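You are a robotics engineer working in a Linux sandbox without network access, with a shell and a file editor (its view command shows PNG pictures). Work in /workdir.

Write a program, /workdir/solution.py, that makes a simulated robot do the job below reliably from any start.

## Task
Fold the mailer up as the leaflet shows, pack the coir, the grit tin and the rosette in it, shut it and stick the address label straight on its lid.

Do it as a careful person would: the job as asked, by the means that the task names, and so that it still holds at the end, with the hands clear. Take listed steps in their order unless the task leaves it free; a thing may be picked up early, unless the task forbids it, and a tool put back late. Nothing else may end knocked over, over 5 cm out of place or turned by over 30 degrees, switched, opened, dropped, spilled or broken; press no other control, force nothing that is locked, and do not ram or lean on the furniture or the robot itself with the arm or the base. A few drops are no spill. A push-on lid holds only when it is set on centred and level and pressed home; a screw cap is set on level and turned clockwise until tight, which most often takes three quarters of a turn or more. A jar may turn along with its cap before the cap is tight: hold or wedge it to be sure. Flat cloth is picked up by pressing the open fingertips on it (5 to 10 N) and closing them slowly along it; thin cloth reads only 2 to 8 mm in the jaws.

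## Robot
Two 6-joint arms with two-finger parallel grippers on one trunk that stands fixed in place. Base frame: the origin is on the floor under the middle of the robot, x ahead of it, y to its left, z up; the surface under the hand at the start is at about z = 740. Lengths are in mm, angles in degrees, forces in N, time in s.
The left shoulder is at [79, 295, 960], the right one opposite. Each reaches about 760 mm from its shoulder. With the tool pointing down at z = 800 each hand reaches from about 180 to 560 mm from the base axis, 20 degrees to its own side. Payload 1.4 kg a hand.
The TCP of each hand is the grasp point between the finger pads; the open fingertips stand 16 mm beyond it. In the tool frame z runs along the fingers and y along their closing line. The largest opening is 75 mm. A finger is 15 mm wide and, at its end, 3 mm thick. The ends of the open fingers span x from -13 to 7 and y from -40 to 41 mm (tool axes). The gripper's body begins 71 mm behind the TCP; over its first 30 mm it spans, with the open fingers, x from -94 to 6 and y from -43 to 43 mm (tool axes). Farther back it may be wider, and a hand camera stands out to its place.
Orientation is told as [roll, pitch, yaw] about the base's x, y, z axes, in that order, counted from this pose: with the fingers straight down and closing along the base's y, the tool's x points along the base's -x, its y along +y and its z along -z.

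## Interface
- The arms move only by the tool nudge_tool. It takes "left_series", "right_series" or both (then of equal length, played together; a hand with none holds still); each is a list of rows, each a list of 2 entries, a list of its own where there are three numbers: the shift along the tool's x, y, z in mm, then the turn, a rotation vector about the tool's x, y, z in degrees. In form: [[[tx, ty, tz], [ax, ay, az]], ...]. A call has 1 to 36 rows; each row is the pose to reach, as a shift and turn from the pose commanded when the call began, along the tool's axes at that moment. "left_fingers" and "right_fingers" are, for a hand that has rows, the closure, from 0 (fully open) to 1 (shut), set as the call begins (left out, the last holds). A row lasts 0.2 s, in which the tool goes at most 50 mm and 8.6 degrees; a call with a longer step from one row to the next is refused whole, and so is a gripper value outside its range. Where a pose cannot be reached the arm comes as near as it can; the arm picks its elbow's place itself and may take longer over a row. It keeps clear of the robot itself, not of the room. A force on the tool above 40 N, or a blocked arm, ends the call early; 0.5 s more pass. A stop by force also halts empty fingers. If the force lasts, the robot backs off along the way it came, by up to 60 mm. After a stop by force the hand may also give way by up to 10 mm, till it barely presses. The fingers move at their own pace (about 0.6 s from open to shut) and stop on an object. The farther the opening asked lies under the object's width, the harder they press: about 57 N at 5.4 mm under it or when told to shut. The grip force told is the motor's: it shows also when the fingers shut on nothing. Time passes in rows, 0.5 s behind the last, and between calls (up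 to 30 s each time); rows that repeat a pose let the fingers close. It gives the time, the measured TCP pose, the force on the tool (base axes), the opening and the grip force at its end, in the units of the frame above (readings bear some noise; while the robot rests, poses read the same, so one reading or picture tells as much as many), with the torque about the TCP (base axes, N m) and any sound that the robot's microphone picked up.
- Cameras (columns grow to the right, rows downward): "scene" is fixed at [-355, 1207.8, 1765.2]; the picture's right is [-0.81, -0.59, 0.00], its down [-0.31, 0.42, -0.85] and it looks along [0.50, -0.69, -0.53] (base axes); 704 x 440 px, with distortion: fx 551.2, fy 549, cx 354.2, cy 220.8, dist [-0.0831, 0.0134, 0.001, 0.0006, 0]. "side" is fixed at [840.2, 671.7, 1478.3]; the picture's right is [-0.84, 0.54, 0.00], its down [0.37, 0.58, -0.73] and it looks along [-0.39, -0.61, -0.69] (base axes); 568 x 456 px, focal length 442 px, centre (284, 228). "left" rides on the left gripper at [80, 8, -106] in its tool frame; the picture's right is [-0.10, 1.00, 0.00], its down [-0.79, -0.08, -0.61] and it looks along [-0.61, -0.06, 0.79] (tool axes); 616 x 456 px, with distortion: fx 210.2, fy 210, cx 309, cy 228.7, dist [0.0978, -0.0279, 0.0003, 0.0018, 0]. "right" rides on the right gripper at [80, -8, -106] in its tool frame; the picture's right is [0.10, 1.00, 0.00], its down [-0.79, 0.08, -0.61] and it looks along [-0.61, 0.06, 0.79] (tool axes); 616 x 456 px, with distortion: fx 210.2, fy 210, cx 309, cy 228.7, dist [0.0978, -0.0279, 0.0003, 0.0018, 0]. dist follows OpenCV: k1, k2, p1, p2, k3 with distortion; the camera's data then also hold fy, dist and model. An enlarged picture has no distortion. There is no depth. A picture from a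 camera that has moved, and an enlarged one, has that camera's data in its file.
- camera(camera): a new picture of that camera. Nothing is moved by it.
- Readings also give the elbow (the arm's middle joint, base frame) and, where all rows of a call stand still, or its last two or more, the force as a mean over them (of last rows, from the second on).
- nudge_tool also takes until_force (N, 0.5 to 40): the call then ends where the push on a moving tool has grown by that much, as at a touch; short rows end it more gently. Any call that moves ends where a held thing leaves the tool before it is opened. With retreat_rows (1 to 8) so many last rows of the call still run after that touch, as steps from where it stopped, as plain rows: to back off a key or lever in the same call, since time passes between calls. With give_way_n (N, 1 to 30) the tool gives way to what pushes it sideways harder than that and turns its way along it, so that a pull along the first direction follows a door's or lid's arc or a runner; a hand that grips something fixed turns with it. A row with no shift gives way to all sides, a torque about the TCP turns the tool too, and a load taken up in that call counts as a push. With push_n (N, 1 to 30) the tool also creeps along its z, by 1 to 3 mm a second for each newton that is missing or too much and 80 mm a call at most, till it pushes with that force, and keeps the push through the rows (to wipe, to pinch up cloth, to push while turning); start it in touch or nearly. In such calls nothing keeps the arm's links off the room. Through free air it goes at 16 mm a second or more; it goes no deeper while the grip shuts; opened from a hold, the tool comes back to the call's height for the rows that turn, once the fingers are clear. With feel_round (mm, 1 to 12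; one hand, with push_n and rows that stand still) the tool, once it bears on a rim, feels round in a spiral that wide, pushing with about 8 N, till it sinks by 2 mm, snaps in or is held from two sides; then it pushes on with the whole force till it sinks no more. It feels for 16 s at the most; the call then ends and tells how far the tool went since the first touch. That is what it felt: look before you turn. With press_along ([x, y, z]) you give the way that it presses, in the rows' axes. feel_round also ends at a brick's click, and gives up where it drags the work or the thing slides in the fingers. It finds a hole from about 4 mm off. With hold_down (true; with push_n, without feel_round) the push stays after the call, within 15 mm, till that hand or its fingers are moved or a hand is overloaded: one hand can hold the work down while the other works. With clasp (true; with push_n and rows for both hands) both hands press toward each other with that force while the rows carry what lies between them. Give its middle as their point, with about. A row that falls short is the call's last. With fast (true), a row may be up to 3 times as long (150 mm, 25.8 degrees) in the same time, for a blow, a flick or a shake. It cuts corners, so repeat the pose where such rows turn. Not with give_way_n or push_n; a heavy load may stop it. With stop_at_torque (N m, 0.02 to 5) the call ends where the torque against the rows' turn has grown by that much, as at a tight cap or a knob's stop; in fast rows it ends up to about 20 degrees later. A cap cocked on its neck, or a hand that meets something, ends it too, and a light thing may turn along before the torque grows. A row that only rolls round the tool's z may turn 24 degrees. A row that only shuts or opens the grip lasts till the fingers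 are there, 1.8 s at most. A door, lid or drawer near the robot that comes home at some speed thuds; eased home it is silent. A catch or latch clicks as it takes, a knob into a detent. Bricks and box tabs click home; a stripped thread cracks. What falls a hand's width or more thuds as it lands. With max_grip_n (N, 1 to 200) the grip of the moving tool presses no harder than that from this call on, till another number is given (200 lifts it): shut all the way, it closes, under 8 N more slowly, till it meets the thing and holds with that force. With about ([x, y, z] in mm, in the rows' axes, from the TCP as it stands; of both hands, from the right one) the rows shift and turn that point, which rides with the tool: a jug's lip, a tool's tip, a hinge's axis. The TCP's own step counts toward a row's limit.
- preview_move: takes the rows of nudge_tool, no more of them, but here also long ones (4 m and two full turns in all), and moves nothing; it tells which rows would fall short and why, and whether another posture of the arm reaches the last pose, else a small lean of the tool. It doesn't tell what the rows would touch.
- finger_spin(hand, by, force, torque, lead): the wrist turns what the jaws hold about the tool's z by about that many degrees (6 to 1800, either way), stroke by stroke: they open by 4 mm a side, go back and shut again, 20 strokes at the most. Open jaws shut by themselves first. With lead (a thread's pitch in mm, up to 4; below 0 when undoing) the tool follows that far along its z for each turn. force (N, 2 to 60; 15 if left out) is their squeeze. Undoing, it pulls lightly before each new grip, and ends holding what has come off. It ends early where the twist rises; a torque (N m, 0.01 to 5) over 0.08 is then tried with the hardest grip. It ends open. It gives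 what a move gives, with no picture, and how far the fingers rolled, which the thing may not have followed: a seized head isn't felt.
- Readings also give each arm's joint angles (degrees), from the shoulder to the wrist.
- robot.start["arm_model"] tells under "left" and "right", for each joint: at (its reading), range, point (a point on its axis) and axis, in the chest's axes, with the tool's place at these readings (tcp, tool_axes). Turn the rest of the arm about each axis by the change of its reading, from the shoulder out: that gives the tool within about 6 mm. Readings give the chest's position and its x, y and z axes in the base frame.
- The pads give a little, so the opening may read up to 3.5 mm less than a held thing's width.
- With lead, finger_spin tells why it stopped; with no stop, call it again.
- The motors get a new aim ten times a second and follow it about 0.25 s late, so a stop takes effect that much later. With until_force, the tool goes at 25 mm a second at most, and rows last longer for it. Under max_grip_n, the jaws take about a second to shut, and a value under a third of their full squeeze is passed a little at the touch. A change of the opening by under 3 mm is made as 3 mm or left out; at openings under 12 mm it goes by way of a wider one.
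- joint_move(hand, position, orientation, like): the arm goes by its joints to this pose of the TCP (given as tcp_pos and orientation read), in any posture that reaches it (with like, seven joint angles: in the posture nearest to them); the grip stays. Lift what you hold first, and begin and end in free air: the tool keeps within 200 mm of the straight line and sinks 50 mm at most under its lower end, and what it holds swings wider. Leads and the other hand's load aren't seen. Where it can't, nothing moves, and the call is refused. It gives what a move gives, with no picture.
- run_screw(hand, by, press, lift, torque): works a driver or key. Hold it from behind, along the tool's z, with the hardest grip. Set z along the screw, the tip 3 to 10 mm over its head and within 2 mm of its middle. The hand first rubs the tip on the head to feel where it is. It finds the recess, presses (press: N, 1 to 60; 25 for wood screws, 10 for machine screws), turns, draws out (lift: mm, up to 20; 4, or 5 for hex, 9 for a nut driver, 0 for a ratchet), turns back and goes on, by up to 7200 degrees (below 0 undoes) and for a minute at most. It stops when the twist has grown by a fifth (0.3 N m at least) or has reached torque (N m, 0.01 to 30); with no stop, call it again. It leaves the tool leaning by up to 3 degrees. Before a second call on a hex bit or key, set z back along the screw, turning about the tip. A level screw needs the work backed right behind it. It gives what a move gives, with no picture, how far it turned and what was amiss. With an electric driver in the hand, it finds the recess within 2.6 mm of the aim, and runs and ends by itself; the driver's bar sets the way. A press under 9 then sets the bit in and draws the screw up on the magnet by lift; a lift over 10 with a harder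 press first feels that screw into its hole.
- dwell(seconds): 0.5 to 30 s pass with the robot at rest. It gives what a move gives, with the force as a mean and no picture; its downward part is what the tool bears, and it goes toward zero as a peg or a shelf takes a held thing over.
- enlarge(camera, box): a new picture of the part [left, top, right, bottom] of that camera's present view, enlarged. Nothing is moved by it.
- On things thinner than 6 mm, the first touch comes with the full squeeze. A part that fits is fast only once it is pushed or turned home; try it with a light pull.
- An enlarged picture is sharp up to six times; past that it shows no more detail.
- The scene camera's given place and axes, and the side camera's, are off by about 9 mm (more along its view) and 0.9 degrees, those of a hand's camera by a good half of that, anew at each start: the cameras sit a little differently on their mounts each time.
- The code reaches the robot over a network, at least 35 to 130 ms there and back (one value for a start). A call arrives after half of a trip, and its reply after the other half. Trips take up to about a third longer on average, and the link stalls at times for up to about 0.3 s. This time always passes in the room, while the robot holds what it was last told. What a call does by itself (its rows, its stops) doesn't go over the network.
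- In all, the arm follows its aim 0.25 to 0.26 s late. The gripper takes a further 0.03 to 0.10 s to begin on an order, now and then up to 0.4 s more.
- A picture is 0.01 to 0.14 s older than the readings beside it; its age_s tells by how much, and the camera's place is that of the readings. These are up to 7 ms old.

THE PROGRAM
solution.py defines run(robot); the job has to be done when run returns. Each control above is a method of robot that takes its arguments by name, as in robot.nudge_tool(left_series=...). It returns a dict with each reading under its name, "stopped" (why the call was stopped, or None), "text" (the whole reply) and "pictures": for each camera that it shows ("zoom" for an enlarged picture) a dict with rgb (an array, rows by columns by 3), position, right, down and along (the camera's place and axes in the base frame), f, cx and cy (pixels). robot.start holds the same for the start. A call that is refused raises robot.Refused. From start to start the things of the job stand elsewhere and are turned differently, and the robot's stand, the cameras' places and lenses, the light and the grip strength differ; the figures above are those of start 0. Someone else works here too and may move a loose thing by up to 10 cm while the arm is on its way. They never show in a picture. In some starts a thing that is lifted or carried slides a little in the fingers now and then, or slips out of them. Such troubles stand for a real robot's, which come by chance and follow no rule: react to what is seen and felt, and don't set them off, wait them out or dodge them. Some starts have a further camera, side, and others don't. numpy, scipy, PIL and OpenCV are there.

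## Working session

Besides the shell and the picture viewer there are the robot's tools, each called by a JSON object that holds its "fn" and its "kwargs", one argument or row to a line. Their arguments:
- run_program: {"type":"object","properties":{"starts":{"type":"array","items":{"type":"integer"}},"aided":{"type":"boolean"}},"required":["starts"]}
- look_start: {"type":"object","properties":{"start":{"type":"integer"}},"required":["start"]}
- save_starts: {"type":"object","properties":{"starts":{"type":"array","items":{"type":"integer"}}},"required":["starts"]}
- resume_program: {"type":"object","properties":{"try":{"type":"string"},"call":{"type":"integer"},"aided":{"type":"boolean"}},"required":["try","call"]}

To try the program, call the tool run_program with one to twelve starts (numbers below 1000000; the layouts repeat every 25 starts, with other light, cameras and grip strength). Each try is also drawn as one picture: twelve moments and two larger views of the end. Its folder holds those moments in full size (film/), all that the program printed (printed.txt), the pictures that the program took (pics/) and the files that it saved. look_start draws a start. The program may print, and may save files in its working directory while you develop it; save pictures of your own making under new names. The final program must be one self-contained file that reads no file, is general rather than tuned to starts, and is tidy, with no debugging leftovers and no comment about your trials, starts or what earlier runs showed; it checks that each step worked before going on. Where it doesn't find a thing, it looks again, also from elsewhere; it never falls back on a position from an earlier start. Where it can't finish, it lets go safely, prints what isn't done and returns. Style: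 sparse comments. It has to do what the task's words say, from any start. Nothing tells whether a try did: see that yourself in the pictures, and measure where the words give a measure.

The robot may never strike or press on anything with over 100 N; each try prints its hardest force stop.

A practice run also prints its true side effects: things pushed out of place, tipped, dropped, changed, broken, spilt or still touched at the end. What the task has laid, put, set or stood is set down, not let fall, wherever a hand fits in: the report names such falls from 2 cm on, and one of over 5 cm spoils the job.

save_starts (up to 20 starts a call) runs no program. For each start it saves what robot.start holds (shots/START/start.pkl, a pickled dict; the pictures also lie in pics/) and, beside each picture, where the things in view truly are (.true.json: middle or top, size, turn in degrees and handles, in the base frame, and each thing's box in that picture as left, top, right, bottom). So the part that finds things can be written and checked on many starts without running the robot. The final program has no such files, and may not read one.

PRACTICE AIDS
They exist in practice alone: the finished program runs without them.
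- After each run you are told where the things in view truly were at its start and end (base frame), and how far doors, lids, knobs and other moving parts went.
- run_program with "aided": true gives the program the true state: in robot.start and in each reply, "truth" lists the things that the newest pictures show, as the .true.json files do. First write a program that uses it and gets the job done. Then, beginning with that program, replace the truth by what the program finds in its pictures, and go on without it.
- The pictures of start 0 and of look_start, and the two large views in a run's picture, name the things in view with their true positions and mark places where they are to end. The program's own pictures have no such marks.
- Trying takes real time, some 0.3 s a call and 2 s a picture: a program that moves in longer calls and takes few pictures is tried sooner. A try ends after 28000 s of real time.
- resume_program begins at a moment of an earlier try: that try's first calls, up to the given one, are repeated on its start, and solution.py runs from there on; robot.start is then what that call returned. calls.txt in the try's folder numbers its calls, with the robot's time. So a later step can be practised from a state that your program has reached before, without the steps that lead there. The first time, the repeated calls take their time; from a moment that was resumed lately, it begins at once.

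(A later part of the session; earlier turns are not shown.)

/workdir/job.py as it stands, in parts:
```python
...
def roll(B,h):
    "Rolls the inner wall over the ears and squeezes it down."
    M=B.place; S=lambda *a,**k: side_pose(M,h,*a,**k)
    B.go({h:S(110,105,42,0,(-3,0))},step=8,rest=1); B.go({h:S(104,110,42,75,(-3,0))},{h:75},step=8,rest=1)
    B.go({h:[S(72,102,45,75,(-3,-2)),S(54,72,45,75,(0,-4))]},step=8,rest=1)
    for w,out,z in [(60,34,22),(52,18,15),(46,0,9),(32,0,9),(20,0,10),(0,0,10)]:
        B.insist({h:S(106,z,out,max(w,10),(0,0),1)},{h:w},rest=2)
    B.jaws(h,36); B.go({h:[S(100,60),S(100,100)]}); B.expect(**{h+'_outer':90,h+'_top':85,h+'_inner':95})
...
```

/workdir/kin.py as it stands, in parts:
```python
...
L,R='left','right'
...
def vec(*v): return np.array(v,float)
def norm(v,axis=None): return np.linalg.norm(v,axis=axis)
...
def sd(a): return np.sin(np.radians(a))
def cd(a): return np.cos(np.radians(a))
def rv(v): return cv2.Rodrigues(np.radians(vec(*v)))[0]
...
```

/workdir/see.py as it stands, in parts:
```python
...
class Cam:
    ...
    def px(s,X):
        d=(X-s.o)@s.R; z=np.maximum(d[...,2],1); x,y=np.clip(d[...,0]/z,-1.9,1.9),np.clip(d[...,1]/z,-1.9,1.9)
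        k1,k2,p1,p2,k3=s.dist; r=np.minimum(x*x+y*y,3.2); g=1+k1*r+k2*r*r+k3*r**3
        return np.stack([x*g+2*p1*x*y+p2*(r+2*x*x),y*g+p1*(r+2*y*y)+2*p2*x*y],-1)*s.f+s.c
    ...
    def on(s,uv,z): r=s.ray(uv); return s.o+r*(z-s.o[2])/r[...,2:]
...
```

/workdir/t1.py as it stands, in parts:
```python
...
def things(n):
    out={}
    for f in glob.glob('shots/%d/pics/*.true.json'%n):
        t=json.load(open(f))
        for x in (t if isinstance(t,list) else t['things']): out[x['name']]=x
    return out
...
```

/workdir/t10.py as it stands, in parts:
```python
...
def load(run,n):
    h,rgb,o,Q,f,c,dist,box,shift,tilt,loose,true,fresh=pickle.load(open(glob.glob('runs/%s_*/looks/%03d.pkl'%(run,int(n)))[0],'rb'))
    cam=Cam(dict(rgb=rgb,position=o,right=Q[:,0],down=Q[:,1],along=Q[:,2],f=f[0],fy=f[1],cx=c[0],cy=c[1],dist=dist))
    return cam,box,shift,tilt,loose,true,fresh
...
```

```bash
cd /workdir && ./lg
```

```text
== first_ears /142 t=241
143 tow:133 go R -67 48 41 F 5 -1 6 w2.7 x=383 y=37 yaw=-1
144 first_ears:215 hold R -66 48 40 F 4 -1 11 w2.7
145 first_ears:215 hold R -67 49 39 F 1 2 19 w2.7
146 approach:63 trav L -55 224 171 F 6 0 0 w0
147 first_ears:215 LOOK L q0.48 err 1 1 r0.0 t0 
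148 fold_ear:148 trav L 68 222 120 F -11 -4 1 w0
149 fold_ear:148 trav L 62 214 120 F 11 3 -2 w0
150 fold_ear:148 go L 118 119 22 F 11 1 -4 w0
151 fold_ear:149 go L 62 60 42 F -7 3 4 w0 back=78 Lbe=172
152 fold_ear:150 go L 28 101 107 F 0 -1 -6 w0 back=82 Lbe=91
153 fold_ear:151 LOOK L q0.45 err -2 0 r-0.1 t0 Lbe=91/91
154 fold_ear:148 trav L -85 151 112 F -2 -1 -4 w0
155 fold_ear:148 go L -89 151 40 F 0 1 4 w0
156 fold_ear:149 go L -45 64 35 F 9 4 2 w0 Lfe=172 x=380 yaw=1
157 fold_ear:150 go L -14 96 106 F 1 0 -4 w0 Lfe=139
158 fold_ear:151 LOOK L q0.49 err -1 0 r-0.9 t0 Lfe=138/139 Lbe=91/91
159 fold_ears:157 trav L -44 135 151 F 4 -2 1 w0
160 approach:63 trav L -53 214 171 F -5 -1 -1 w0
161 stand_walls:162 LOOK L q0.49 err -1 0 r-0.9 t0 front=94/93 back=83/82 lid=-23/-22 Lfe=140/139 Lbe=92/91
162 stand_walls:164 go R -69 48 38 F 2 3 19 w2.3 front=89 Lfe=93
163 stand_walls:167 trav L 134 201 131 F -10 -2 0 w0
164 stand_walls:167 go L 105 199 130 F -9 -2 -1 w0 back=92 lid=-11
165 approach:63 trav L -60 213 173 F 6 0 1 w0
166 stand_walls:162 LOOK L q0.44 err -1 1 r-0.1 t0 front=89/89 back=94/92 lid=-15/-11 Lfe=138/93 Lbe=93/91?
167 approach:63 trav L -19 130 111 F -1 1 3 w46.4
168 hold_ears:175 LOOK L q0.38 err -1 0 r0.3 t0 Lfe=138/93 Lbe=93/91
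169 hold_ears:176 go L -4 105 15 F 0 -1 3 w46.4
170 hold_ears:176 sett L 0 107 13 F -4 1 2 w46.4
171 hold_ears:176 sett L 2 106 13 F -4 1 2 w46.4
172 hold_ears:177 go L 4 99 14 F -3 3 2 w20.3
173 hold_ears:177 sett L 1 100 13 F 3 0 -1 w20.3
174 hold_ears:177 jaws L 1 100 12 F 0 2 0 w2.3 Lfe=90
175 first_ears:216 unho R -69 46 39 F -1 6 10 w2.3
176 let_go:180 jaws R -79 54 35 F 0 2 4 w30.4
177 let_go:180 go R -76 58 141 F 0 -1 -3 w30.4
== second_ears /177 t=317
178 approach:63 trav R -53 216 168 F 5 -1 0 w0
179 second_ears:218 LOOK R q0.44 err -2 -1 r-0.0 t0 
180 tow:133 go L 3 101 13 F 4 -3 -2 w2.3 x=390 y=80 yaw=-2
181 approach:63 trav R -71 213 170 F 6 -1 0 w0
182 second_ears:219 LOOK R q0.47 err -2 -1 r-0.7 t0 
183 fold_ear:148 trav R 65 216 118 F -9 0 1 w0
184 fold_ear:148 go R 118 121 17 F 11 -2 -4 w0
185 fold_ear:149 go R 53 68 40 F -6 3 3 w0 Rbe=172 x=397 y=82 yaw=0
186 fold_ear:150 go R 21 105 103 F 0 -1 -5 w0 Rbe=90 x=394 yaw=-2
187 fold_ear:151 LOOK R q0.41 err -1 -1 r-0.7 t1 Rbe=90/90
188 fold_ear:148 trav R -87 156 108 F 0 -2 -3 w0
189 fold_ear:148 go R -91 157 35 F 0 0 3 w0
190 fold_ear:149 go R -52 68 30 F 6 -3 -4 w0 Rfe=164 x=380 yaw=-7
191 fold_ear:150 go R -9 97 100 F 0 -1 -3 w0 Rfe=86 Rbe=74 x=384 y=80 yaw=-5
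192 fold_ear:151 LOOK R q0.35 err 0 -1 r-0.6 t0 Rfe=85/86 Rbe=84/74
193 fold_ears:157 trav R -45 141 148 F 5 -2 1 w0
== first_side /193 t=359
194 approach:63 trav R -17 239 163 F 5 -2 1 w0
195 raise_side:183 LOOK R q0.43 err 0 -1 r-0.8 t0 
196 raise_side:188 go L 2 102 13 F 0 -1 4 w2.3 R -25 263 173 F 4 -1 0 w0 Lout=12 x=388 y=85 tilt=12
197 raise_side:189 go R -27 271 77 F 1 0 5 w0
198 raise_side:189 go R -42 173 53 F -1 3 4 w0 Lfe=92 Rtop=15 Rinn=12 x=396 y=93 yaw=-2
199 raise_side:191 go L 2 94 14 F 1 7 4 w2.3 R -41 164 79 F -1 6 -9 w0 Lbe=93 Lout=15 Rout=8 Rtop=21 tilt=15
200 raise_side:191 go L 2 96 17 F 1 8 0 w2.3 R -41 163 65 F -2 8 -7 w0 front=86 Lout=9 Rbe=76 Rout=20 Rtop=25 Rinn=10 x=399 tilt=9
201 raise_side:191 go L 3 94 17 F 0 5 2 w2.3 R -41 144 51 F -2 5 5 w0 Lfe=94 Lout=2 Rbe=85 Rout=53 Rtop=9 Rinn=2 y=89 tilt=1
202 raise_side:191 go L 3 94 17 F -3 3 3 w2.3 R -37 117 59 F 0 3 -5 w0 Rfe=88 Rbe=88 Rout=80
203 roll:195 go R -36 116 107 F 2 2 -5 w0
204 roll:195 go R -39 140 85 F 1 0 4 w74.9 Rout=83 Rtop=12 Rinn=4
205 roll:196 go R -37 94 40 F -3 3 7 w74.9 Rfe=90 Rbe=91 Rout=90 Rtop=92 Rinn=12
206 roll:198 insi R -31 84 43 F 0 1 -1 w60.1 Rinn=17
207 roll:198 insi R -29 83 28 F -3 4 5 w52.3 Rinn=41
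208 roll:198 insi R -29 85 9 F -3 4 2 w44.5 Rinn=59 x=397 y=85
209 roll:198 insi R -28 91 8 F 3 -6 -1 w31.2 Rinn=71
210 roll:198 insi R -29 98 8 F 3 -7 -2 w18.3 Rtop=74 Rinn=99 !! stopped in row 3 (right hand): the held thing left the tool; the commanded pose is now the measured one
211 roll:198 insi R -28 98 9 F 1 -5 -3 w18.3
212 roll:198 insi R -27 102 8 F 2 -6 0 w8.6 Lfe=91 Lbe=91 Rtop=70 Rinn=110 x=394 y=81
213 roll:199 jaws R -27 103 8 F 3 -5 -2 w35.5
214 roll:199 go R -23 99 99 F 0 -1 -3 w35.5
215 seat:202 LOOK R q0.34 err 0 -1 r-0.1 t0 Rbe=83/90 Rtop=85/69 Rinn=95/109
216 seat:203 go R -6 105 50 F -5 6 2 w25.4
217 seat:203 sett R -4 101 48 F -5 4 1 w25.4
218 seat:203 jaws R -5 100 48 F -4 5 2 w9
219 seat:204 go R -5 102 43 F -5 4 22 w9.4 Rtop=80 Rinn=100 !! heard: click, click
220 seat:204 jaws R -6 100 34 F -2 1 6 w26.1
221 seat:205 go R -14 97 89 F 3 -3 -2 w26.1
222 seat:205 go R 1 103 83 F -5 5 1 w0
223 seat:205 sett R 4 100 84 F -6 4 1 w0
224 seat:205 sett R 4 100 84 F -1 0 2 w0
225 seat:205 hold R 3 100 75 F -2 1 7 w0 Rinn=97
226 seat:205 hold R 3 100 75 F -5 3 12 w0
227 seat:205 hold R 2 100 73 F -2 0 21 w0 Rtop=88 Rinn=93
228 seat:205 unho R 4 100 94 F 1 -1 -4 w0
229 hold_side:208 LOOK R q0.34 err 1 -2 r-0.7 t0 
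230 hold_side:209 go R -3 103 95 F 5 -6 -1 w35.9
231 hold_side:209 go R -1 102 33 F 0 -1 1 w35.9
232 hold_side:209 sett R -1 102 31 F 0 0 3 w35.9
233 hold_side:209 sett R -2 101 30 F -1 3 2 w35.9
234 hold_side:209 jaws R -1 101 30 F 0 1 4 w8.6
235 let_go:180 jaws L 2 100 16 F 1 0 1 w40.2
236 let_go:180 go L -2 96 124 F 1 0 -4 w40.2 back=86
== second_side /236 t=423
237 approach:63 trav L -49 215 170 F -6 -2 -2 w0
238 second_side:226 LOOK L q0.50 err -1 0 r-0.5 t0 Lfe=91/91? Lbe=91/91?
239 tow:133 go R 0 105 30 F 2 -5 3 w8.6 x=391 y=13 tilt=3
240 approach:63 trav L -19 225 162 F 5 1 1 w0 yaw=0
241 raise_side:183 LOOK L q0.29 err 2 -6 r-0.5 t2 
242 raise_side:188 go L -9 255 175 F -6 -3 -1 w0 R -1 106 30 F 3 -2 3 w8.6 y=6 tilt=15
243 raise_side:189 go L -12 261 79 F -1 0 3 w0
244 raise_side:189 go L -18 169 61 F -2 10 8 w0 Lout=5 Ltop=18 Linn=15 x=396 y=-6 yaw=-2 tilt=12
245 raise_side:191 go L -18 155 91 F 2 3 -3 w0 R -2 103 29 F 1 2 5 w8.6 Lout=28 Ltop=8 Linn=6
246 raise_side:191 go L -19 148 81 F 0 2 -4 w0 R -1 102 30 F -3 7 2 w8.6 Lout=44 Ltop=5 Linn=3 tilt=8
247 raise_side:191 go L -20 141 57 F -3 5 7 w0 R -1 99 31 F -4 6 2 w8.6 Lout=59 tilt=0
248 raise_side:191 go L -17 117 63 F -1 1 -5 w0 R -1 98 31 F -3 6 2 w8.6 Lout=82 Ltop=0 Linn=0
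249 roll:195 go L -9 112 108 F 1 1 -4 w0 Lout=86 x=389 y=-1
250 roll:195 go L -10 135 87 F -2 0 4 w74.9 Lout=88 Ltop=5 Linn=4
251 roll:196 go L -13 91 43 F -3 2 6 w74.9 Lout=90 Ltop=89 Linn=10 y=-4
252 roll:198 insi L -7 83 44 F 0 0 -3 w60.1 Ltop=99
253 roll:198 insi L -6 82 31 F -3 2 4 w52.3 Linn=32 x=392
254 roll:198 insi L -3 82 13 F -3 2 3 w46 Linn=48 x=389 y=-1 yaw=0
255 roll:198 insi L -1 91 11 F 2 -4 3 w30.4 Linn=63
256 roll:198 insi L -2 96 13 F 4 -4 0 w20.3 Ltop=78 Linn=92 !! stopped in row 3 (left hand): the held thing left the tool; the commanded pose is now the measured one
257 roll:198 insi L -2 96 12 F 1 -1 -2 w20.3
258 roll:198 insi L -2 102 12 F 2 -5 0 w8.6 Ltop=70 Linn=110
259 roll:199 jaws L -2 101 12 F 1 -1 0 w35.5 Ltop=79 Linn=100
260 roll:199 go L -2 103 100 F 1 -1 -3 w35.5
261 seat:202 LOOK L q0.33 err 1 2 r-0.1 t0 
262 seat:203 go L -7 106 47 F -5 2 2 w26.5
263 seat:203 sett L -3 102 48 F -5 3 2 w26.5
264 seat:203 sett L -4 102 48 F 0 0 2 w26.5
265 seat:203 jaws L -4 100 48 F -2 2 1 w9.4 Ltop=81 !! heard: click, click
266 seat:204 go L -3 101 39 F -4 2 14 w9.4
267 seat:204 jaws L -4 102 35 F -1 0 5 w26.5 Linn=98
268 seat:205 go L -7 98 90 F 5 -2 -2 w26.5
269 seat:205 go L 5 104 83 F -5 3 1 w0
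270 seat:205 sett L 7 103 84 F -4 2 0 w0
271 seat:205 hold L 7 102 75 F -4 1 9 w0 Ltop=83
272 seat:205 hold L 7 101 76 F -4 2 11 w0 Linn=95
273 seat:205 hold L 5 101 74 F -2 2 18 w0
274 seat:205 hold L 5 101 74 F -2 -1 22 w0 Ltop=86
275 seat:205 unho L 8 101 98 F 0 -1 -4 w0
276 tow:133 go R 0 101 31 F -4 4 1 w8.6 x=370 y=38
277 let_go:180 jaws R 1 102 31 F -1 1 0 w39.8
278 let_go:180 go R -3 98 136 F 0 1 -4 w39.8 back=89
279 second_side:228 trav L -44 221 170 F 2 -1 -4 w0 front=89
280 approach:63 trav R -53 213 170 F 5 -1 0 w39.8
281 second_side:228 LOOK R q0.45 err 0 1 r-0.1 t0 
== end /281 t=493
281 493.5 s camera
```

```bash
cd /workdir && ls runs/117_start15/*.png runs/121_start15/*.png runs/146_start13/pics | head -60; python3 cat.py 117 'g?'; cat cat.py; cat t1.py
```

```text
runs/117_start15/film.png
runs/117_start15/gc.png
runs/117_start15/gg.png
runs/117_start15/gr.png
runs/117_start15/hc.png
runs/117_start15/hg.png
runs/117_start15/hr.png
runs/117_start15/i.png
runs/121_start15/a1.png
runs/121_start15/a2.png
runs/121_start15/a3.png
runs/121_start15/a4.png
runs/121_start15/film.png

runs/146_start13/pics:
178_left.json
178_left.png
183_left.json
183_left.png
190_left.json
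190_left.png
196_left.json
196_left.png
200_left.json
200_left.png
206_left.json
206_left.png
208_left.json
208_left.png
220_right.json
220_right.png
223_right.json
223_right.png
229_right.json
229_right.png
234_right.json
234_right.png
238_right.json
238_right.png
259_right.json
259_right.png
274_right.json
274_right.png
284_left.json
284_left.png
287_left.json
287_left.png
308_left.json
308_left.png
330_right.json
330_right.png
/workdir/runs/117_start15 ['gc.png', 'gg.png', 'gr.png']
import sys,glob
from PIL import Image
d=sorted(glob.glob('/workdir/runs/*'))[-1] if not sys.argv[1].isdigit() else glob.glob('/workdir/runs/%s_*'%sys.argv[1])[0]
names=[a for a in sys.argv[1:] if not a.isdigit()]
fs=[f for n in names for f in sorted(glob.glob(d+'/'+n+'.png'))]
ims=[Image.open(f) for f in fs]; n=len(ims); c=1 if n==1 else 2 if n<=4 else 3 if n<=9 else 4
w=min(704,1600//c); h=int(w*max(i.size[1]/i.size[0] for i in ims))
W=Image.new('RGB',(w*c,h*((n+c-1)//c)))
for j,i in enumerate(ims): W.paste(i.resize((w,int(w*i.size[1]/i.size[0])),Image.LANCZOS),((j%c)*w,(j//c)*h))
W.save('/workdir/v/a.png'); print(d,[f.split('/')[-1] for f in fs])
from job import *
import json,glob
np.set_printoptions(precision=0,suppress=True,linewidth=200)
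def things(n):
    out={}
    for f in glob.glob('shots/%d/pics/*.true.json'%n):
        t=json.load(open(f))
        for x in (t if isinstance(t,list) else t['things']): out[x['name']]=x
    return out
if __name__=='__main__':
  for n in range(25):
    th=things(n)
    if 'address label' not in th: print(n,'no label'); continue
    t=th['address label']; F=Frame(*t['centre'][:2],t['yaw']+90); row=[]
    for e in (25,35,45,55):
        ms=[]
        for c in (0,180):
            P=F(R,(-31,0,75),vec(-cd(e),0,sd(e)),c); q,m=ik(R,*P); ms.append(m)
        row.append('%d: %.0f %.0f'%(e,*ms))
    print(n,t['centre'][:2],t['yaw']+90,row,'wristx %.0f'%(F(R,(-31,0,75),vec(-cd(35),0,sd(35)),0)[0][0]-166*cd(35)))
  for x,y,yaw in [(453,82,3),(400,0,0),(450,-50,0),(400,82,0),(400,82,20),(400,82,-20),(450,150,0)]:
    M=Frame(x,y,yaw); row=[]
    for e in (15,25,35,45,55):
        ms=[ik(R,*M(R,(-31,15,72),vec(-cd(e),0,sd(e)),c))[1] for c in (0,180)]
        row.append('%d: %.0f %.0f'%(e,*ms))
    print(x,y,yaw,row)
```

View /workdir/v/a.png

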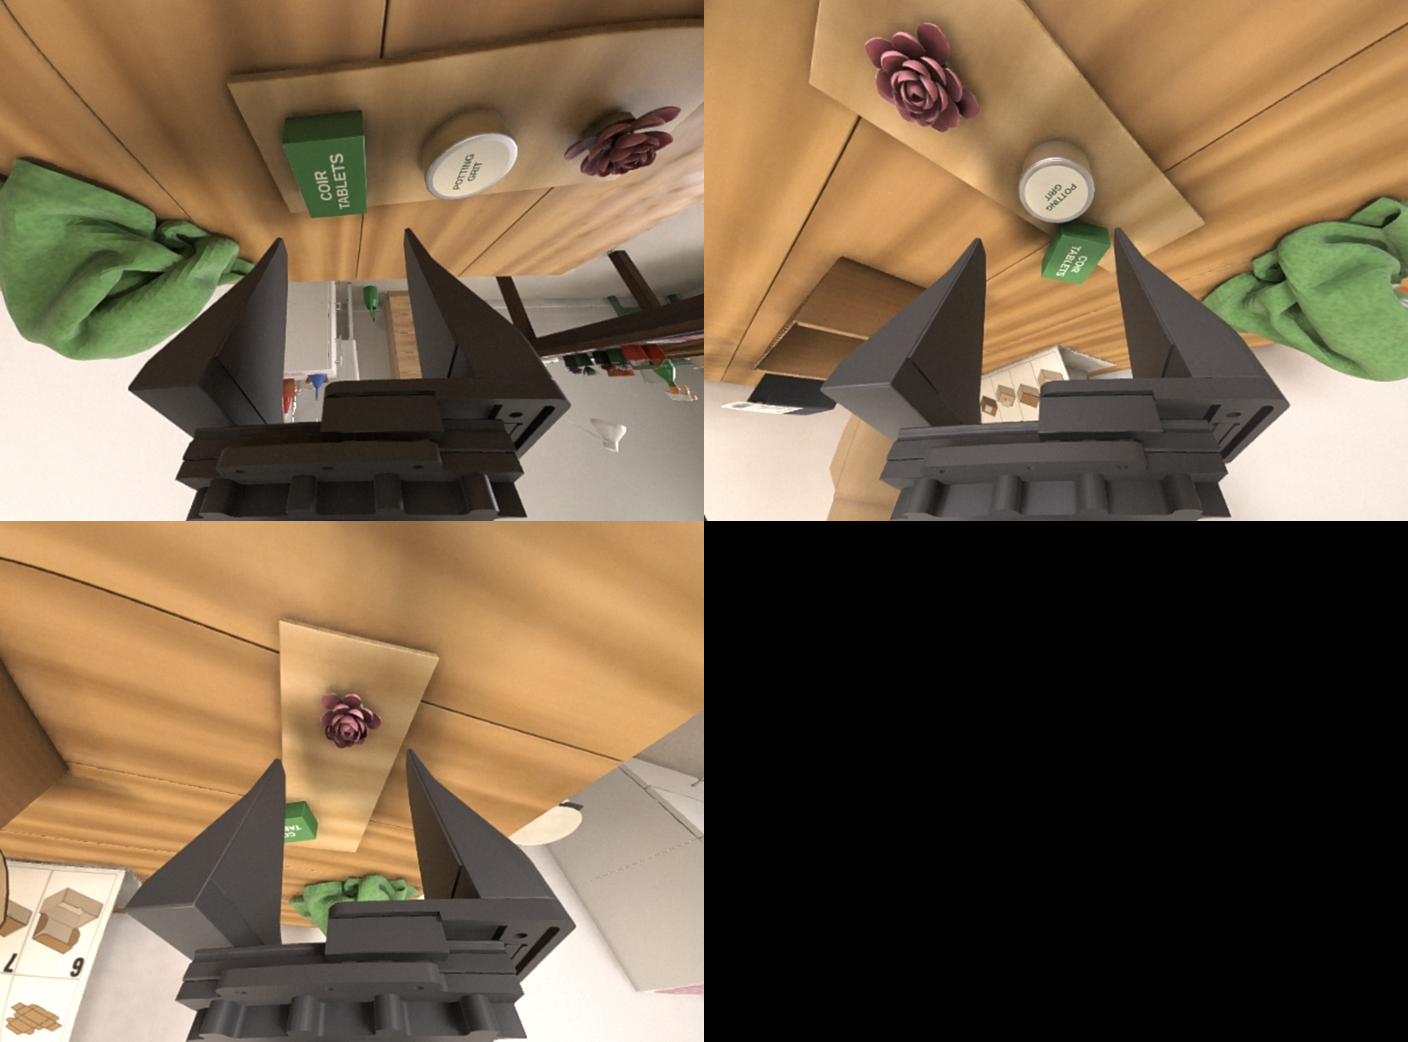

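```bash
cd /workdir && ls shots | tr '\n' ' '; python3 - <<'E'
import pickle,json,glob,numpy as np
from PIL import Image
tiles=[]
for n in range(0,25,2):
    row=[]
    for cam,name in (('left','grit tin'),('right','address label'),('scene','grit tin'),('scene','address label')):
        f=glob.glob('shots/%d/pics/*_%s.png'%(n,cam))[0]; t=json.load(open(f[:-4]+'.true.json')); t=t if isinstance(t,list) else t['things']
        b=[x for x in t if x['name']==name]
        im=Image.new('RGB',(200,120))
        if b:
            k=[k for k in b[0] if 'box' in k][0]; l,tp,r,bt=b[0][k]; c=((l+r)/2,(tp+bt)/2)
            im=Image.open(f).crop((int(c[0]-100),int(c[1]-60),int(c[0]+100),int(c[1]+60)))
        row.append(im)
    tiles.append(row)
W=Image.new('RGB',(1600,7*120))
for i,row in enumerate(tiles):
    for j,im in enumerate(row): W.paste(im,((i//7)*800+j*200,(i%7)*120))
W.save('v/a.png'); print(b[0])
E
```

```text
0 1 10 11 12 13 14 15 16 17 18 19 2 20 21 22 23 24 3 4 5 6 7 8 9 Traceback (most recent call last):
  File "<stdin>", line 11, in <module>
IndexError: list index out of range
```

View /workdir/v/a.png

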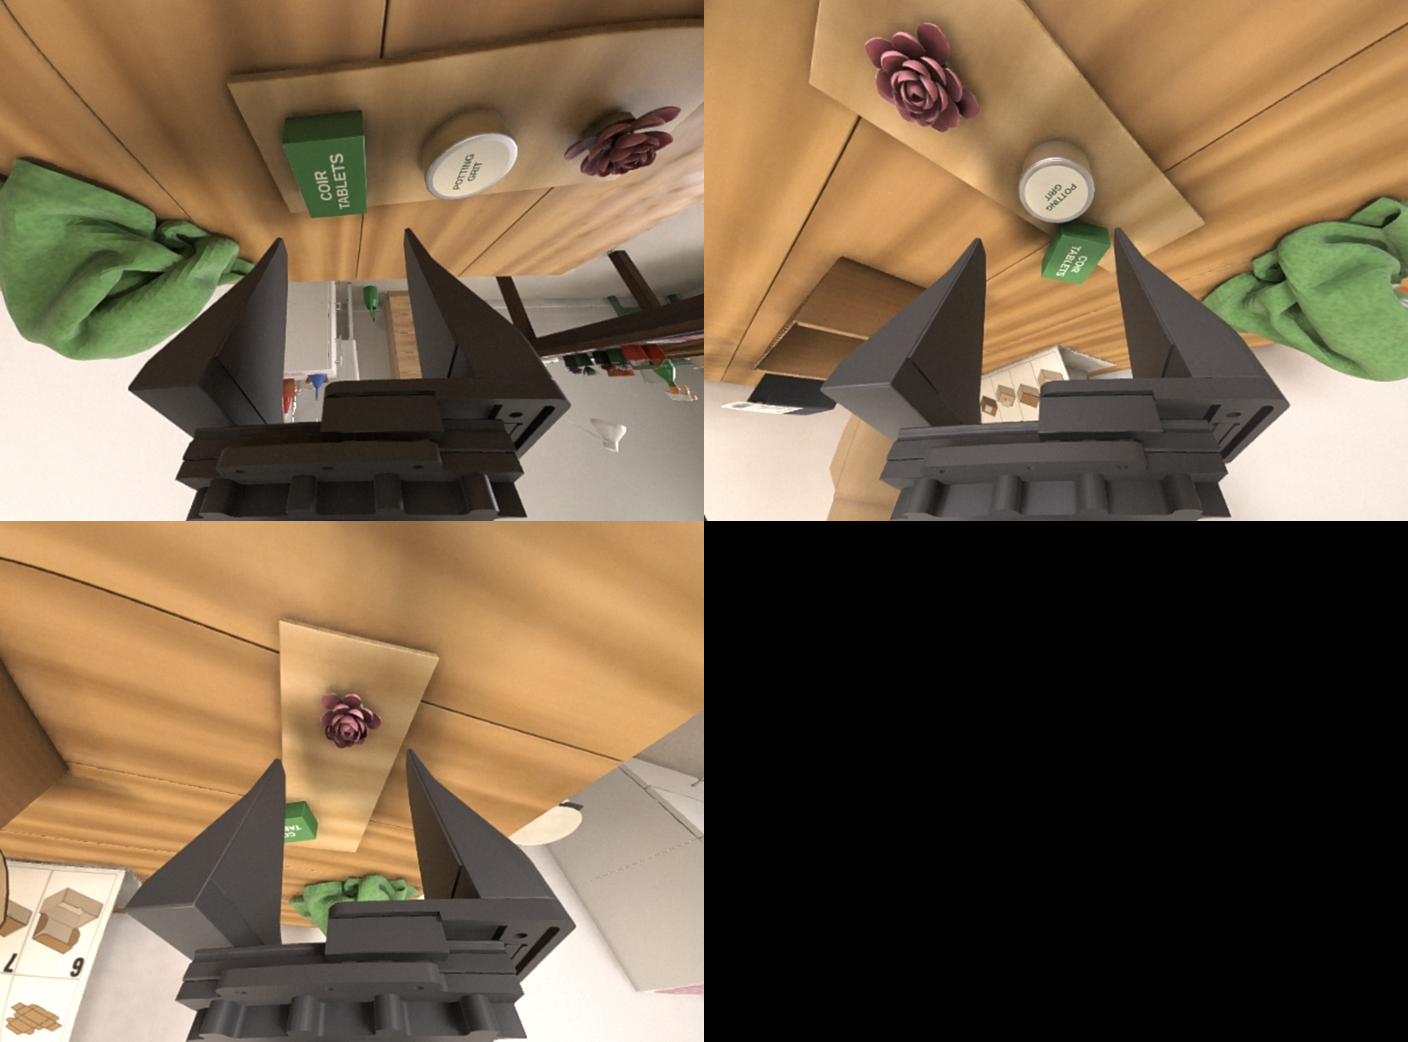

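```bash
cd /workdir && python3 - <<'E'
import pickle,json,glob,numpy as np
from PIL import Image
tiles=[]
for n in range(0,25,2):
    row=[]
    for cam,name in (('left','grit tin'),('right','address label'),('scene','grit tin'),('scene','address label')):
        f=glob.glob('shots/%d/pics/*_%s.png'%(n,cam))[0]; t=json.load(open(f[:-4]+'.true.json')); t=t if isinstance(t,list) else t['things']
        b=[x for x in t if x['name']==name]
        im=Image.new('RGB',(200,120))
        if b:
            k=[k for k in b[0] if isinstance(b[0][k],list) and len(b[0][k])==4][0]; l,tp,r,bt=b[0][k]; c=((l+r)/2,(tp+bt)/2); last=b[0]
            im=Image.open(f).crop((int(c[0]-100),int(c[1]-60),int(c[0]+100),int(c[1]+60)))
        row.append(im)
    tiles.append(row)
W=Image.new('RGB',(1600,7*120))
for i,row in enumerate(tiles):
    for j,im in enumerate(row): W.paste(im,((i//7)*800+j*200,(i%7)*120))
W.save('v/a.png'); print(last)
E
```

```text
Traceback (most recent call last):
  File "<stdin>", line 11, in <module>
IndexError: list index out of range
```

View /workdir/v/a.png

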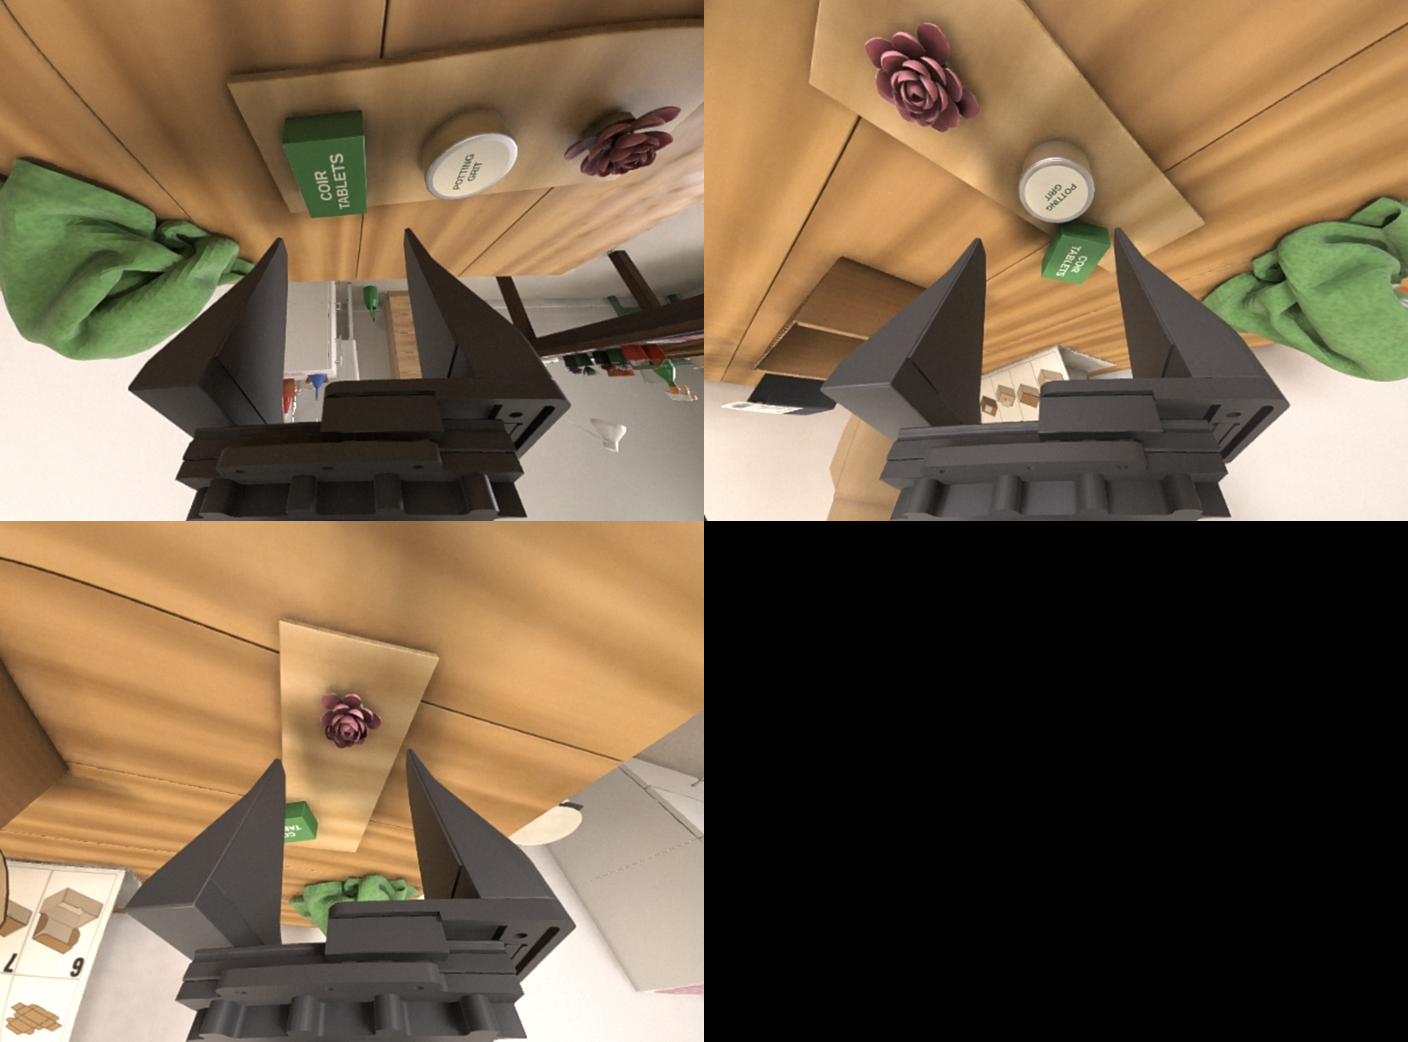

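```bash
cd /workdir && python3 - <<'E'
import json,glob
f=glob.glob('shots/0/pics/*_scene.true.json')[0]; t=json.load(open(f)); t=t if isinstance(t,list) else t['things']
for x in t:
    if x['name'] in('grit tin','address label','coir','rosette','goods board'): print(x)
E
```

```text
{'name': 'coir', 'centre': [541.0, 293.0, 760.0], 'size': [64.0, 44.0, 22.0], 'yaw': 160.0, 'tilt': 0, 'foot_top_z': [749.0, 771.0], 'box': [291, 267, 315, 289]}
{'name': 'grit tin', 'centre': [570.0, 373.0, 760.0], 'size': [51.0, 51.0, 23.0], 'yaw': 160.0, 'tilt': 0, 'foot_top_z': [749.0, 772.0], 'box': [268, 279, 286, 296]}
{'name': 'rosette', 'centre': [600.0, 451.0, 766.0], 'size': [43.0, 46.0, 33.0], 'yaw': 160.0, 'tilt': 0, 'foot_top_z': [749.0, 782.0], 'box': [242, 291, 257, 303]}
{'name': 'address label', 'centre': [496.0, -267.0, 815.0], 'size': [100.0, 92.0, 0.0], 'yaw': -108.0, 'tilt': 0, 'foot_top_z': [814.0, 816.0], 'box': [401, 185, 422, 202]}
```

```bash
cd /workdir && python3 - <<'E'
import pickle,json,glob,numpy as np
from PIL import Image
tiles=[]
for n in range(0,25,2):
    row=[]
    for cam,name in (('left','grit tin'),('right','address label'),('scene','grit tin'),('scene','address label')):
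        f=glob.glob('shots/%d/pics/*_%s.png'%(n,cam))[0]; t=json.load(open(f[:-4]+'.true.json')); t=t if isinstance(t,list) else t['things']
        b=[x for x in t if x['name']==name and x.get('box')]
        im=Image.new('RGB',(200,120))
        if b:
            l,tp,r,bt=b[0]['box']; c=((l+r)/2,(tp+bt)/2)
            im=Image.open(f).crop((int(c[0]-100),int(c[1]-60),int(c[0]+100),int(c[1]+60)))
        row.append(im)
    tiles.append(row)
W=Image.new('RGB',(1600,7*120))
for i,row in enumerate(tiles):
    for j,im in enumerate(row): W.paste(im,((i//7)*800+j*200,(i%7)*120))
W.save('v/a.png'); print('ok')
E
```

```text
ok
```

View /workdir/v/a.png

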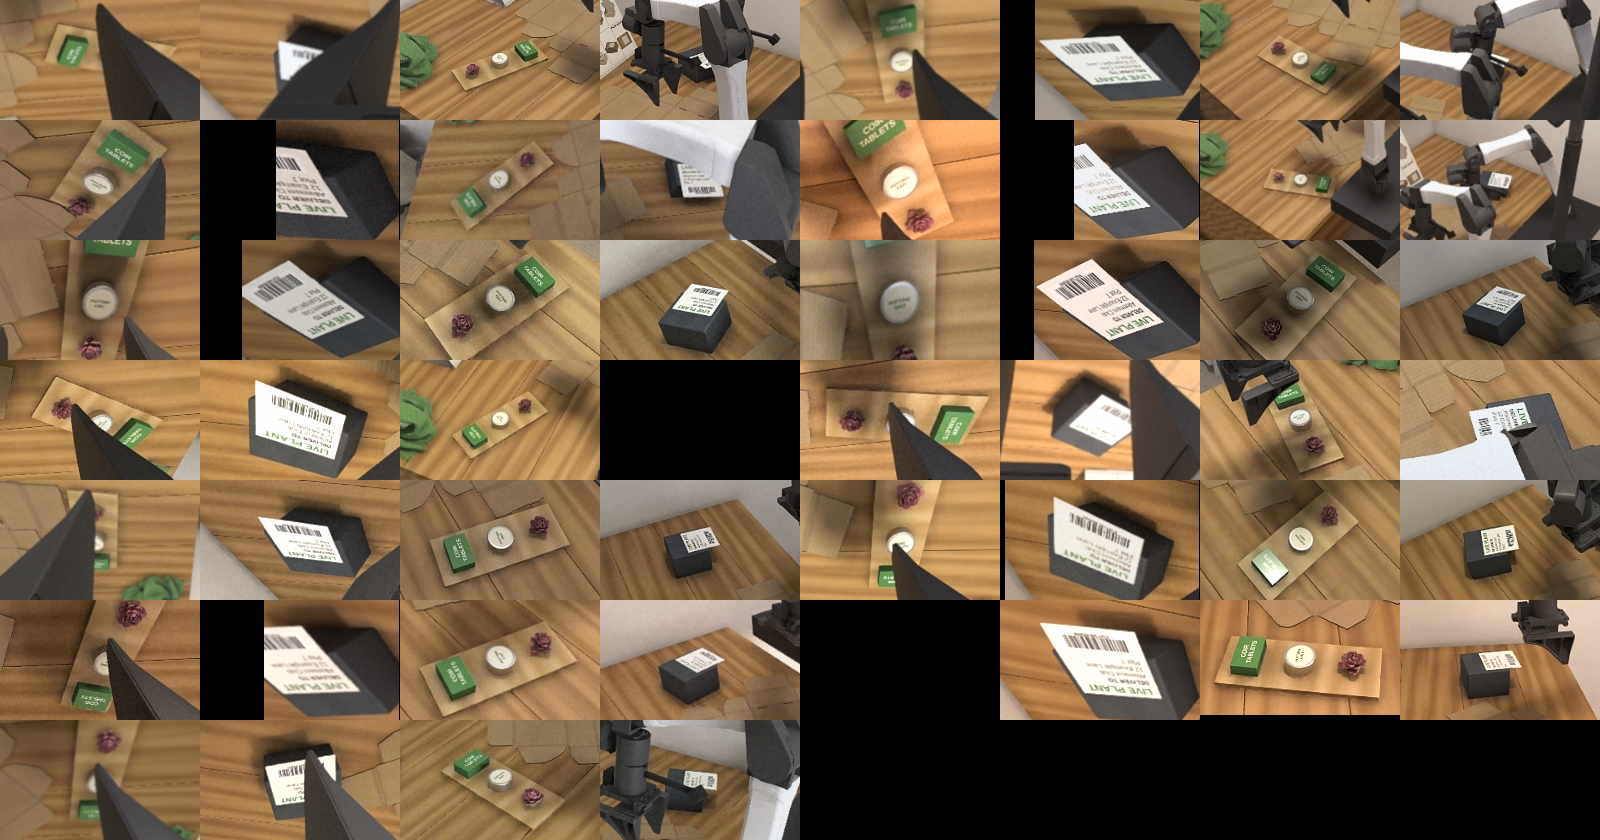

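```bash
cd /workdir && cat > t12.py <<'E'
from see import *
import pickle,json,glob,collections
np.set_printoptions(precision=2,suppress=True,linewidth=200)
S=collections.defaultdict(list)
for n in range(25):
    st=pickle.load(open('shots/%d/start.pkl'%n,'rb'))
    for c,p in st['pictures'].items():
        f=glob.glob('shots/%d/pics/*_%s.true.json'%(n,c))[0]; t=json.load(open(f)); t=t if isinstance(t,list) else t['things']
        cam=Cam(p); I=np.log(cv2.GaussianBlur(cam.rgb,(0,0),.7)+12.); wood=np.median(I[cam.warm>.5],0); S['wood'].append(np.r_[wood[1]-wood[0],(wood[0]+wood[2])/2-wood[1],wood[2]-wood[0],wood[2]]); I=I-wood
        F=np.dstack([I[...,1]-I[...,0],(I[...,0]+I[...,2])/2-I[...,1],I[...,2]-I[...,0],I[...,2]])
        for x in t:
            if x['name'] in('coir','grit tin','rosette','address label','mailer') and x.get('box'):
                l,tp,r,b=x['box']; w,h=(r-l)//4,(b-tp)//4; v=F[max(0,tp+h):b-h,max(0,l+w):r-w].reshape(-1,4)
                if len(v)>30 and not(np.median(v[:,3])<.2 and np.median(v[:,2])>.65 and x['name']!='coir' and np.median(v[:,1])<.25): S[x['name']].append(np.median(v,0))
for k,v in S.items(): print(k,len(v)); print(np.percentile(v,[0,5,25,50,75,95,100],axis=0).T)
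E
python3 t12.py
```

```text
wood 100
[[-0.36 -0.3  -0.27 -0.26 -0.25 -0.23 -0.19]
 [-0.11 -0.09 -0.08 -0.07 -0.06 -0.05 -0.03]
 [-0.81 -0.73 -0.69 -0.66 -0.64 -0.6  -0.55]
 [ 4.13  4.28  4.41  4.51  4.59  4.74  4.89]]
mailer 100
[[ 0.02  0.03  0.05  0.06  0.07  0.09  0.2 ]
 [-0.01  0.01  0.02  0.02  0.03  0.04  0.06]
 [ 0.06  0.1   0.14  0.17  0.2   0.24  0.56]
 [-0.72 -0.17  0.1   0.19  0.25  0.34  0.61]]
coir 91
[[ 0.27  0.35  0.47  0.51  0.55  0.57  0.6 ]
 [-0.35 -0.33 -0.3  -0.27 -0.22 -0.07  0.02]
 [ 0.34  0.46  0.5   0.52  0.54  0.56  0.6 ]
 [-0.83 -0.3  -0.04  0.08  0.2   0.47  0.95]]
grit tin 91
[[ 0.07  0.17  0.2   0.22  0.24  0.26  0.34]
 [-0.01  0.01  0.02  0.04  0.05  0.06  0.09]
 [ 0.2   0.42  0.47  0.51  0.55  0.59  0.66]
 [-0.63  0.23  0.56  0.77  0.89  0.95  1.02]]
rosette 88
[[-0.21 -0.2  -0.19 -0.17 -0.16 -0.14 -0.06]
 [ 0.15  0.24  0.26  0.27  0.28  0.29  0.3 ]
 [ 0.12  0.14  0.17  0.2   0.22  0.27  0.29]
 [-0.79 -0.61 -0.4  -0.26 -0.17  0.01  0.16]]
address label 80
[[ 0.15  0.21  0.22  0.23  0.24  0.27  0.29]
 [ 0.04  0.05  0.05  0.06  0.07  0.09  0.1 ]
 [ 0.43  0.53  0.57  0.6   0.63  0.68  0.7 ]
 [-0.65 -0.09  0.84  0.91  0.96  1.04  1.05]]
```

```bash
cd /workdir && python3 - <<'E'
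s=open('see.py').read()
s+='''def ring(r,z): return [(r*cd(a),r*sd(a),z) for a in range(0,360,15)]
def slab(a,b,*heights): return [(u*a/2,v*b/2,z) for u in (-1,1) for v in (-1,1) for z in heights]
SHAPES={'coir':vec(*slab(64,44,1,22)),'grit tin':vec(*ring(25,22)),'rosette':vec(*ring(25,21),*ring(13,31),*ring(14,8)),'label':vec(*slab(92,100,0))}
FAN=vec(*ring(1,0))[:,:2]
def blobs(cam,name):
    "Outlines of the patches that have a thing's colour, judged against the wood's."
    I=np.log(cv2.GaussianBlur(cam.rgb,(0,0),.7)+12.); r,g,b=(I-np.median(I[cam.warm>=min(.5,cam.warm.max())],0)).transpose(2,0,1); green=g-.6*r-.4*b
    masks=[green>.14] if name=='coir' else [green<-.11] if name=='rosette' else [(b-r>.34)&(b>v)&(green<.2) for v in (-.1,.2,.5)]
    for mask in masks:
        mask=cv2.morphologyEx(mask.astype(np.uint8),cv2.MORPH_OPEN,np.ones((2,2)),anchor=(0,0))
        mask=cv2.morphologyEx(np.roll(mask,(1,1),(0,1)),cv2.MORPH_CLOSE,np.ones((3,3)))
        yield from (c[:,0] for c in cv2.findContours(mask,cv2.RETR_EXTERNAL,cv2.CHAIN_APPROX_NONE)[0] if len(c)>20)
def find(cam,name,z):
    "Places (x, y, yaw) at which a thing that stands at height z fits the picture, each with its misfit in mm."
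    shape=SHAPES[name]; found=[]
    def outline(v): return cam.px(shape@rv((0,0,v[2])).T+(*v[:2],z))
    for blob in blobs(cam,name):
        X=cam.on(blob.mean(0),z+shape[:,2].mean()); scale=norm(X-cam.o)/cam.f[0]; reach=(blob@FAN.T).max(0)
        if not (120<X[0]<780 and abs(X[1])<760 and (X-cam.o)@cam.R[:,2]>0): continue
        if not .5<cv2.contourArea(cv2.convexHull(blob))/cv2.contourArea(cv2.convexHull(outline((*X[:2],0)).astype(np.float32)))<1.7: continue
        def misfit(v): return np.r_[((outline(v)@FAN.T).max(0)+v[3]-reach)*scale,v[3]*2]
        turns={'coir':(0,45,90,135),'label':(-25,25)}.get(name,(0,))
        best=min((least_squares(misfit,(*X[:2],yaw,0),loss='soft_l1',x_scale=(1,1,1,.5),max_nfev=25) for yaw in turns),key=lambda f:f.cost)
        found.append((np.sqrt(np.mean(best.fun**2)),best.x[:3]))
    return sorted(found,key=lambda f:f[0])
'''
open('see.py','w').write(s)
E
cat > t12.py <<'E'
from see import *
import pickle,json,glob,collections,t1,time
np.set_printoptions(precision=1,suppress=True,linewidth=200)
t0=time.time()
for name,tn,z in (('coir','coir',749),('grit tin','grit tin',749),('rosette','rosette',749),('label','address label',815)):
  print(name)
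  for c in ('scene','right' if name=='label' else 'left'):
    out=[]
    for n in range(25):
        st=pickle.load(open('shots/%d/start.pkl'%n,'rb')); t=t1.things(n)[tn]
        F=find(Cam(st['pictures'][c]),name,z); good=[f for f in F if norm(f[1][:2]-t['centre'][:2])<45]; bad=[f for f in F if norm(f[1][:2]-t['centre'][:2])>=45]
        o='%.1f'%good[0][0] if good else '-'
        if good and name in('coir','label'): o+='r%d'%round((good[0][1][2]-t['yaw']-(90 if name=='label' else 0)+90)%180-90)
        if bad and bad[0][0]<4: o+='(%.1f)'%bad[0][0]
        out.append(o)
    print(c,' '.join(out))
print(time.time()-t0)
E
python3 t12.py
```

```text
coir
scene -(0.8) 0.8r1 1.4r0 1.1r-2 0.9r0 0.9r0 0.9r2 0.7r0 0.8r1 1.1r0 0.7r0 1.2r2 0.8r0 0.8r1 1.8r-4 0.9r1 1.7r0 1.0r-1 0.9r1 1.1r-2 3.6r5 0.9r0 - 0.9r0 0.7r0
left 0.8r0 1.1r2 1.2r2 0.7r1 0.5r3 0.8r1 2.9r1 1.7r-4 - - -(0.9) 1.0r-4 3.8r4 - 1.2r-2 - 1.2r4 - 7.4r2 0.8r2 1.0r3 1.3r9 - 1.4r-2 -
grit tin
scene 0.9(3.3) 0.5 0.9 0.8 0.4 0.4 0.7 0.3 0.5 0.3 0.4 0.6(2.9) 1.1 0.8 0.9(2.8) 0.5 0.7(3.9) 0.4 0.5 0.5 0.8 0.6 0.5 0.4 0.5
left - - 0.8 0.5 0.6 0.3 4.6 0.4 - 0.3 5.8 0.8 - 4.7 1.2 3.5 0.5 0.4 0.4 1.2 - 1.2 1.1 0.6 -
rosette
scene 2.7 2.2 1.9 1.1 2.3 1.6 2.4 1.5 2.4 2.2 2.8 2.1 1.6 3.1 2.3 2.4 - 2.1 2.0 2.0 1.5 - 2.3 2.5 1.6
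left - - 3.8 2.3 2.6 3.3 2.3 3.1 - 2.6 3.0 2.4 2.4 2.8 3.1 2.5 3.3 2.4 2.7 - 1.5 2.0 2.8 - 4.2
label
scene - 1.1r0 - -(3.8) 0.8r0 0.6r-1 - 5.4r48 0.6r-3 1.0r-1 1.0r-1 1.4r-1 1.5r2 - - 0.9r-1 1.3r4 0.8r1 -(1.1) 8.2r22 - 0.7r0 1.0r-1 -(2.1) 0.8r-2
right 17.2r78 8.1r9(3.3) - 5.5r2 2.5r2 1.4r-1 1.0r-4 2.4r-3 2.7r2 1.2r0 13.7r-10 8.6r5 8.1r-7 2.2r90 -(3.8) 2.1r-7 - -(3.5) 1.9r1 1.6r3 5.8r-90(2.7) 12.4r57 1.6r84 6.1r6 2.2r-7
10.013567924499512
```

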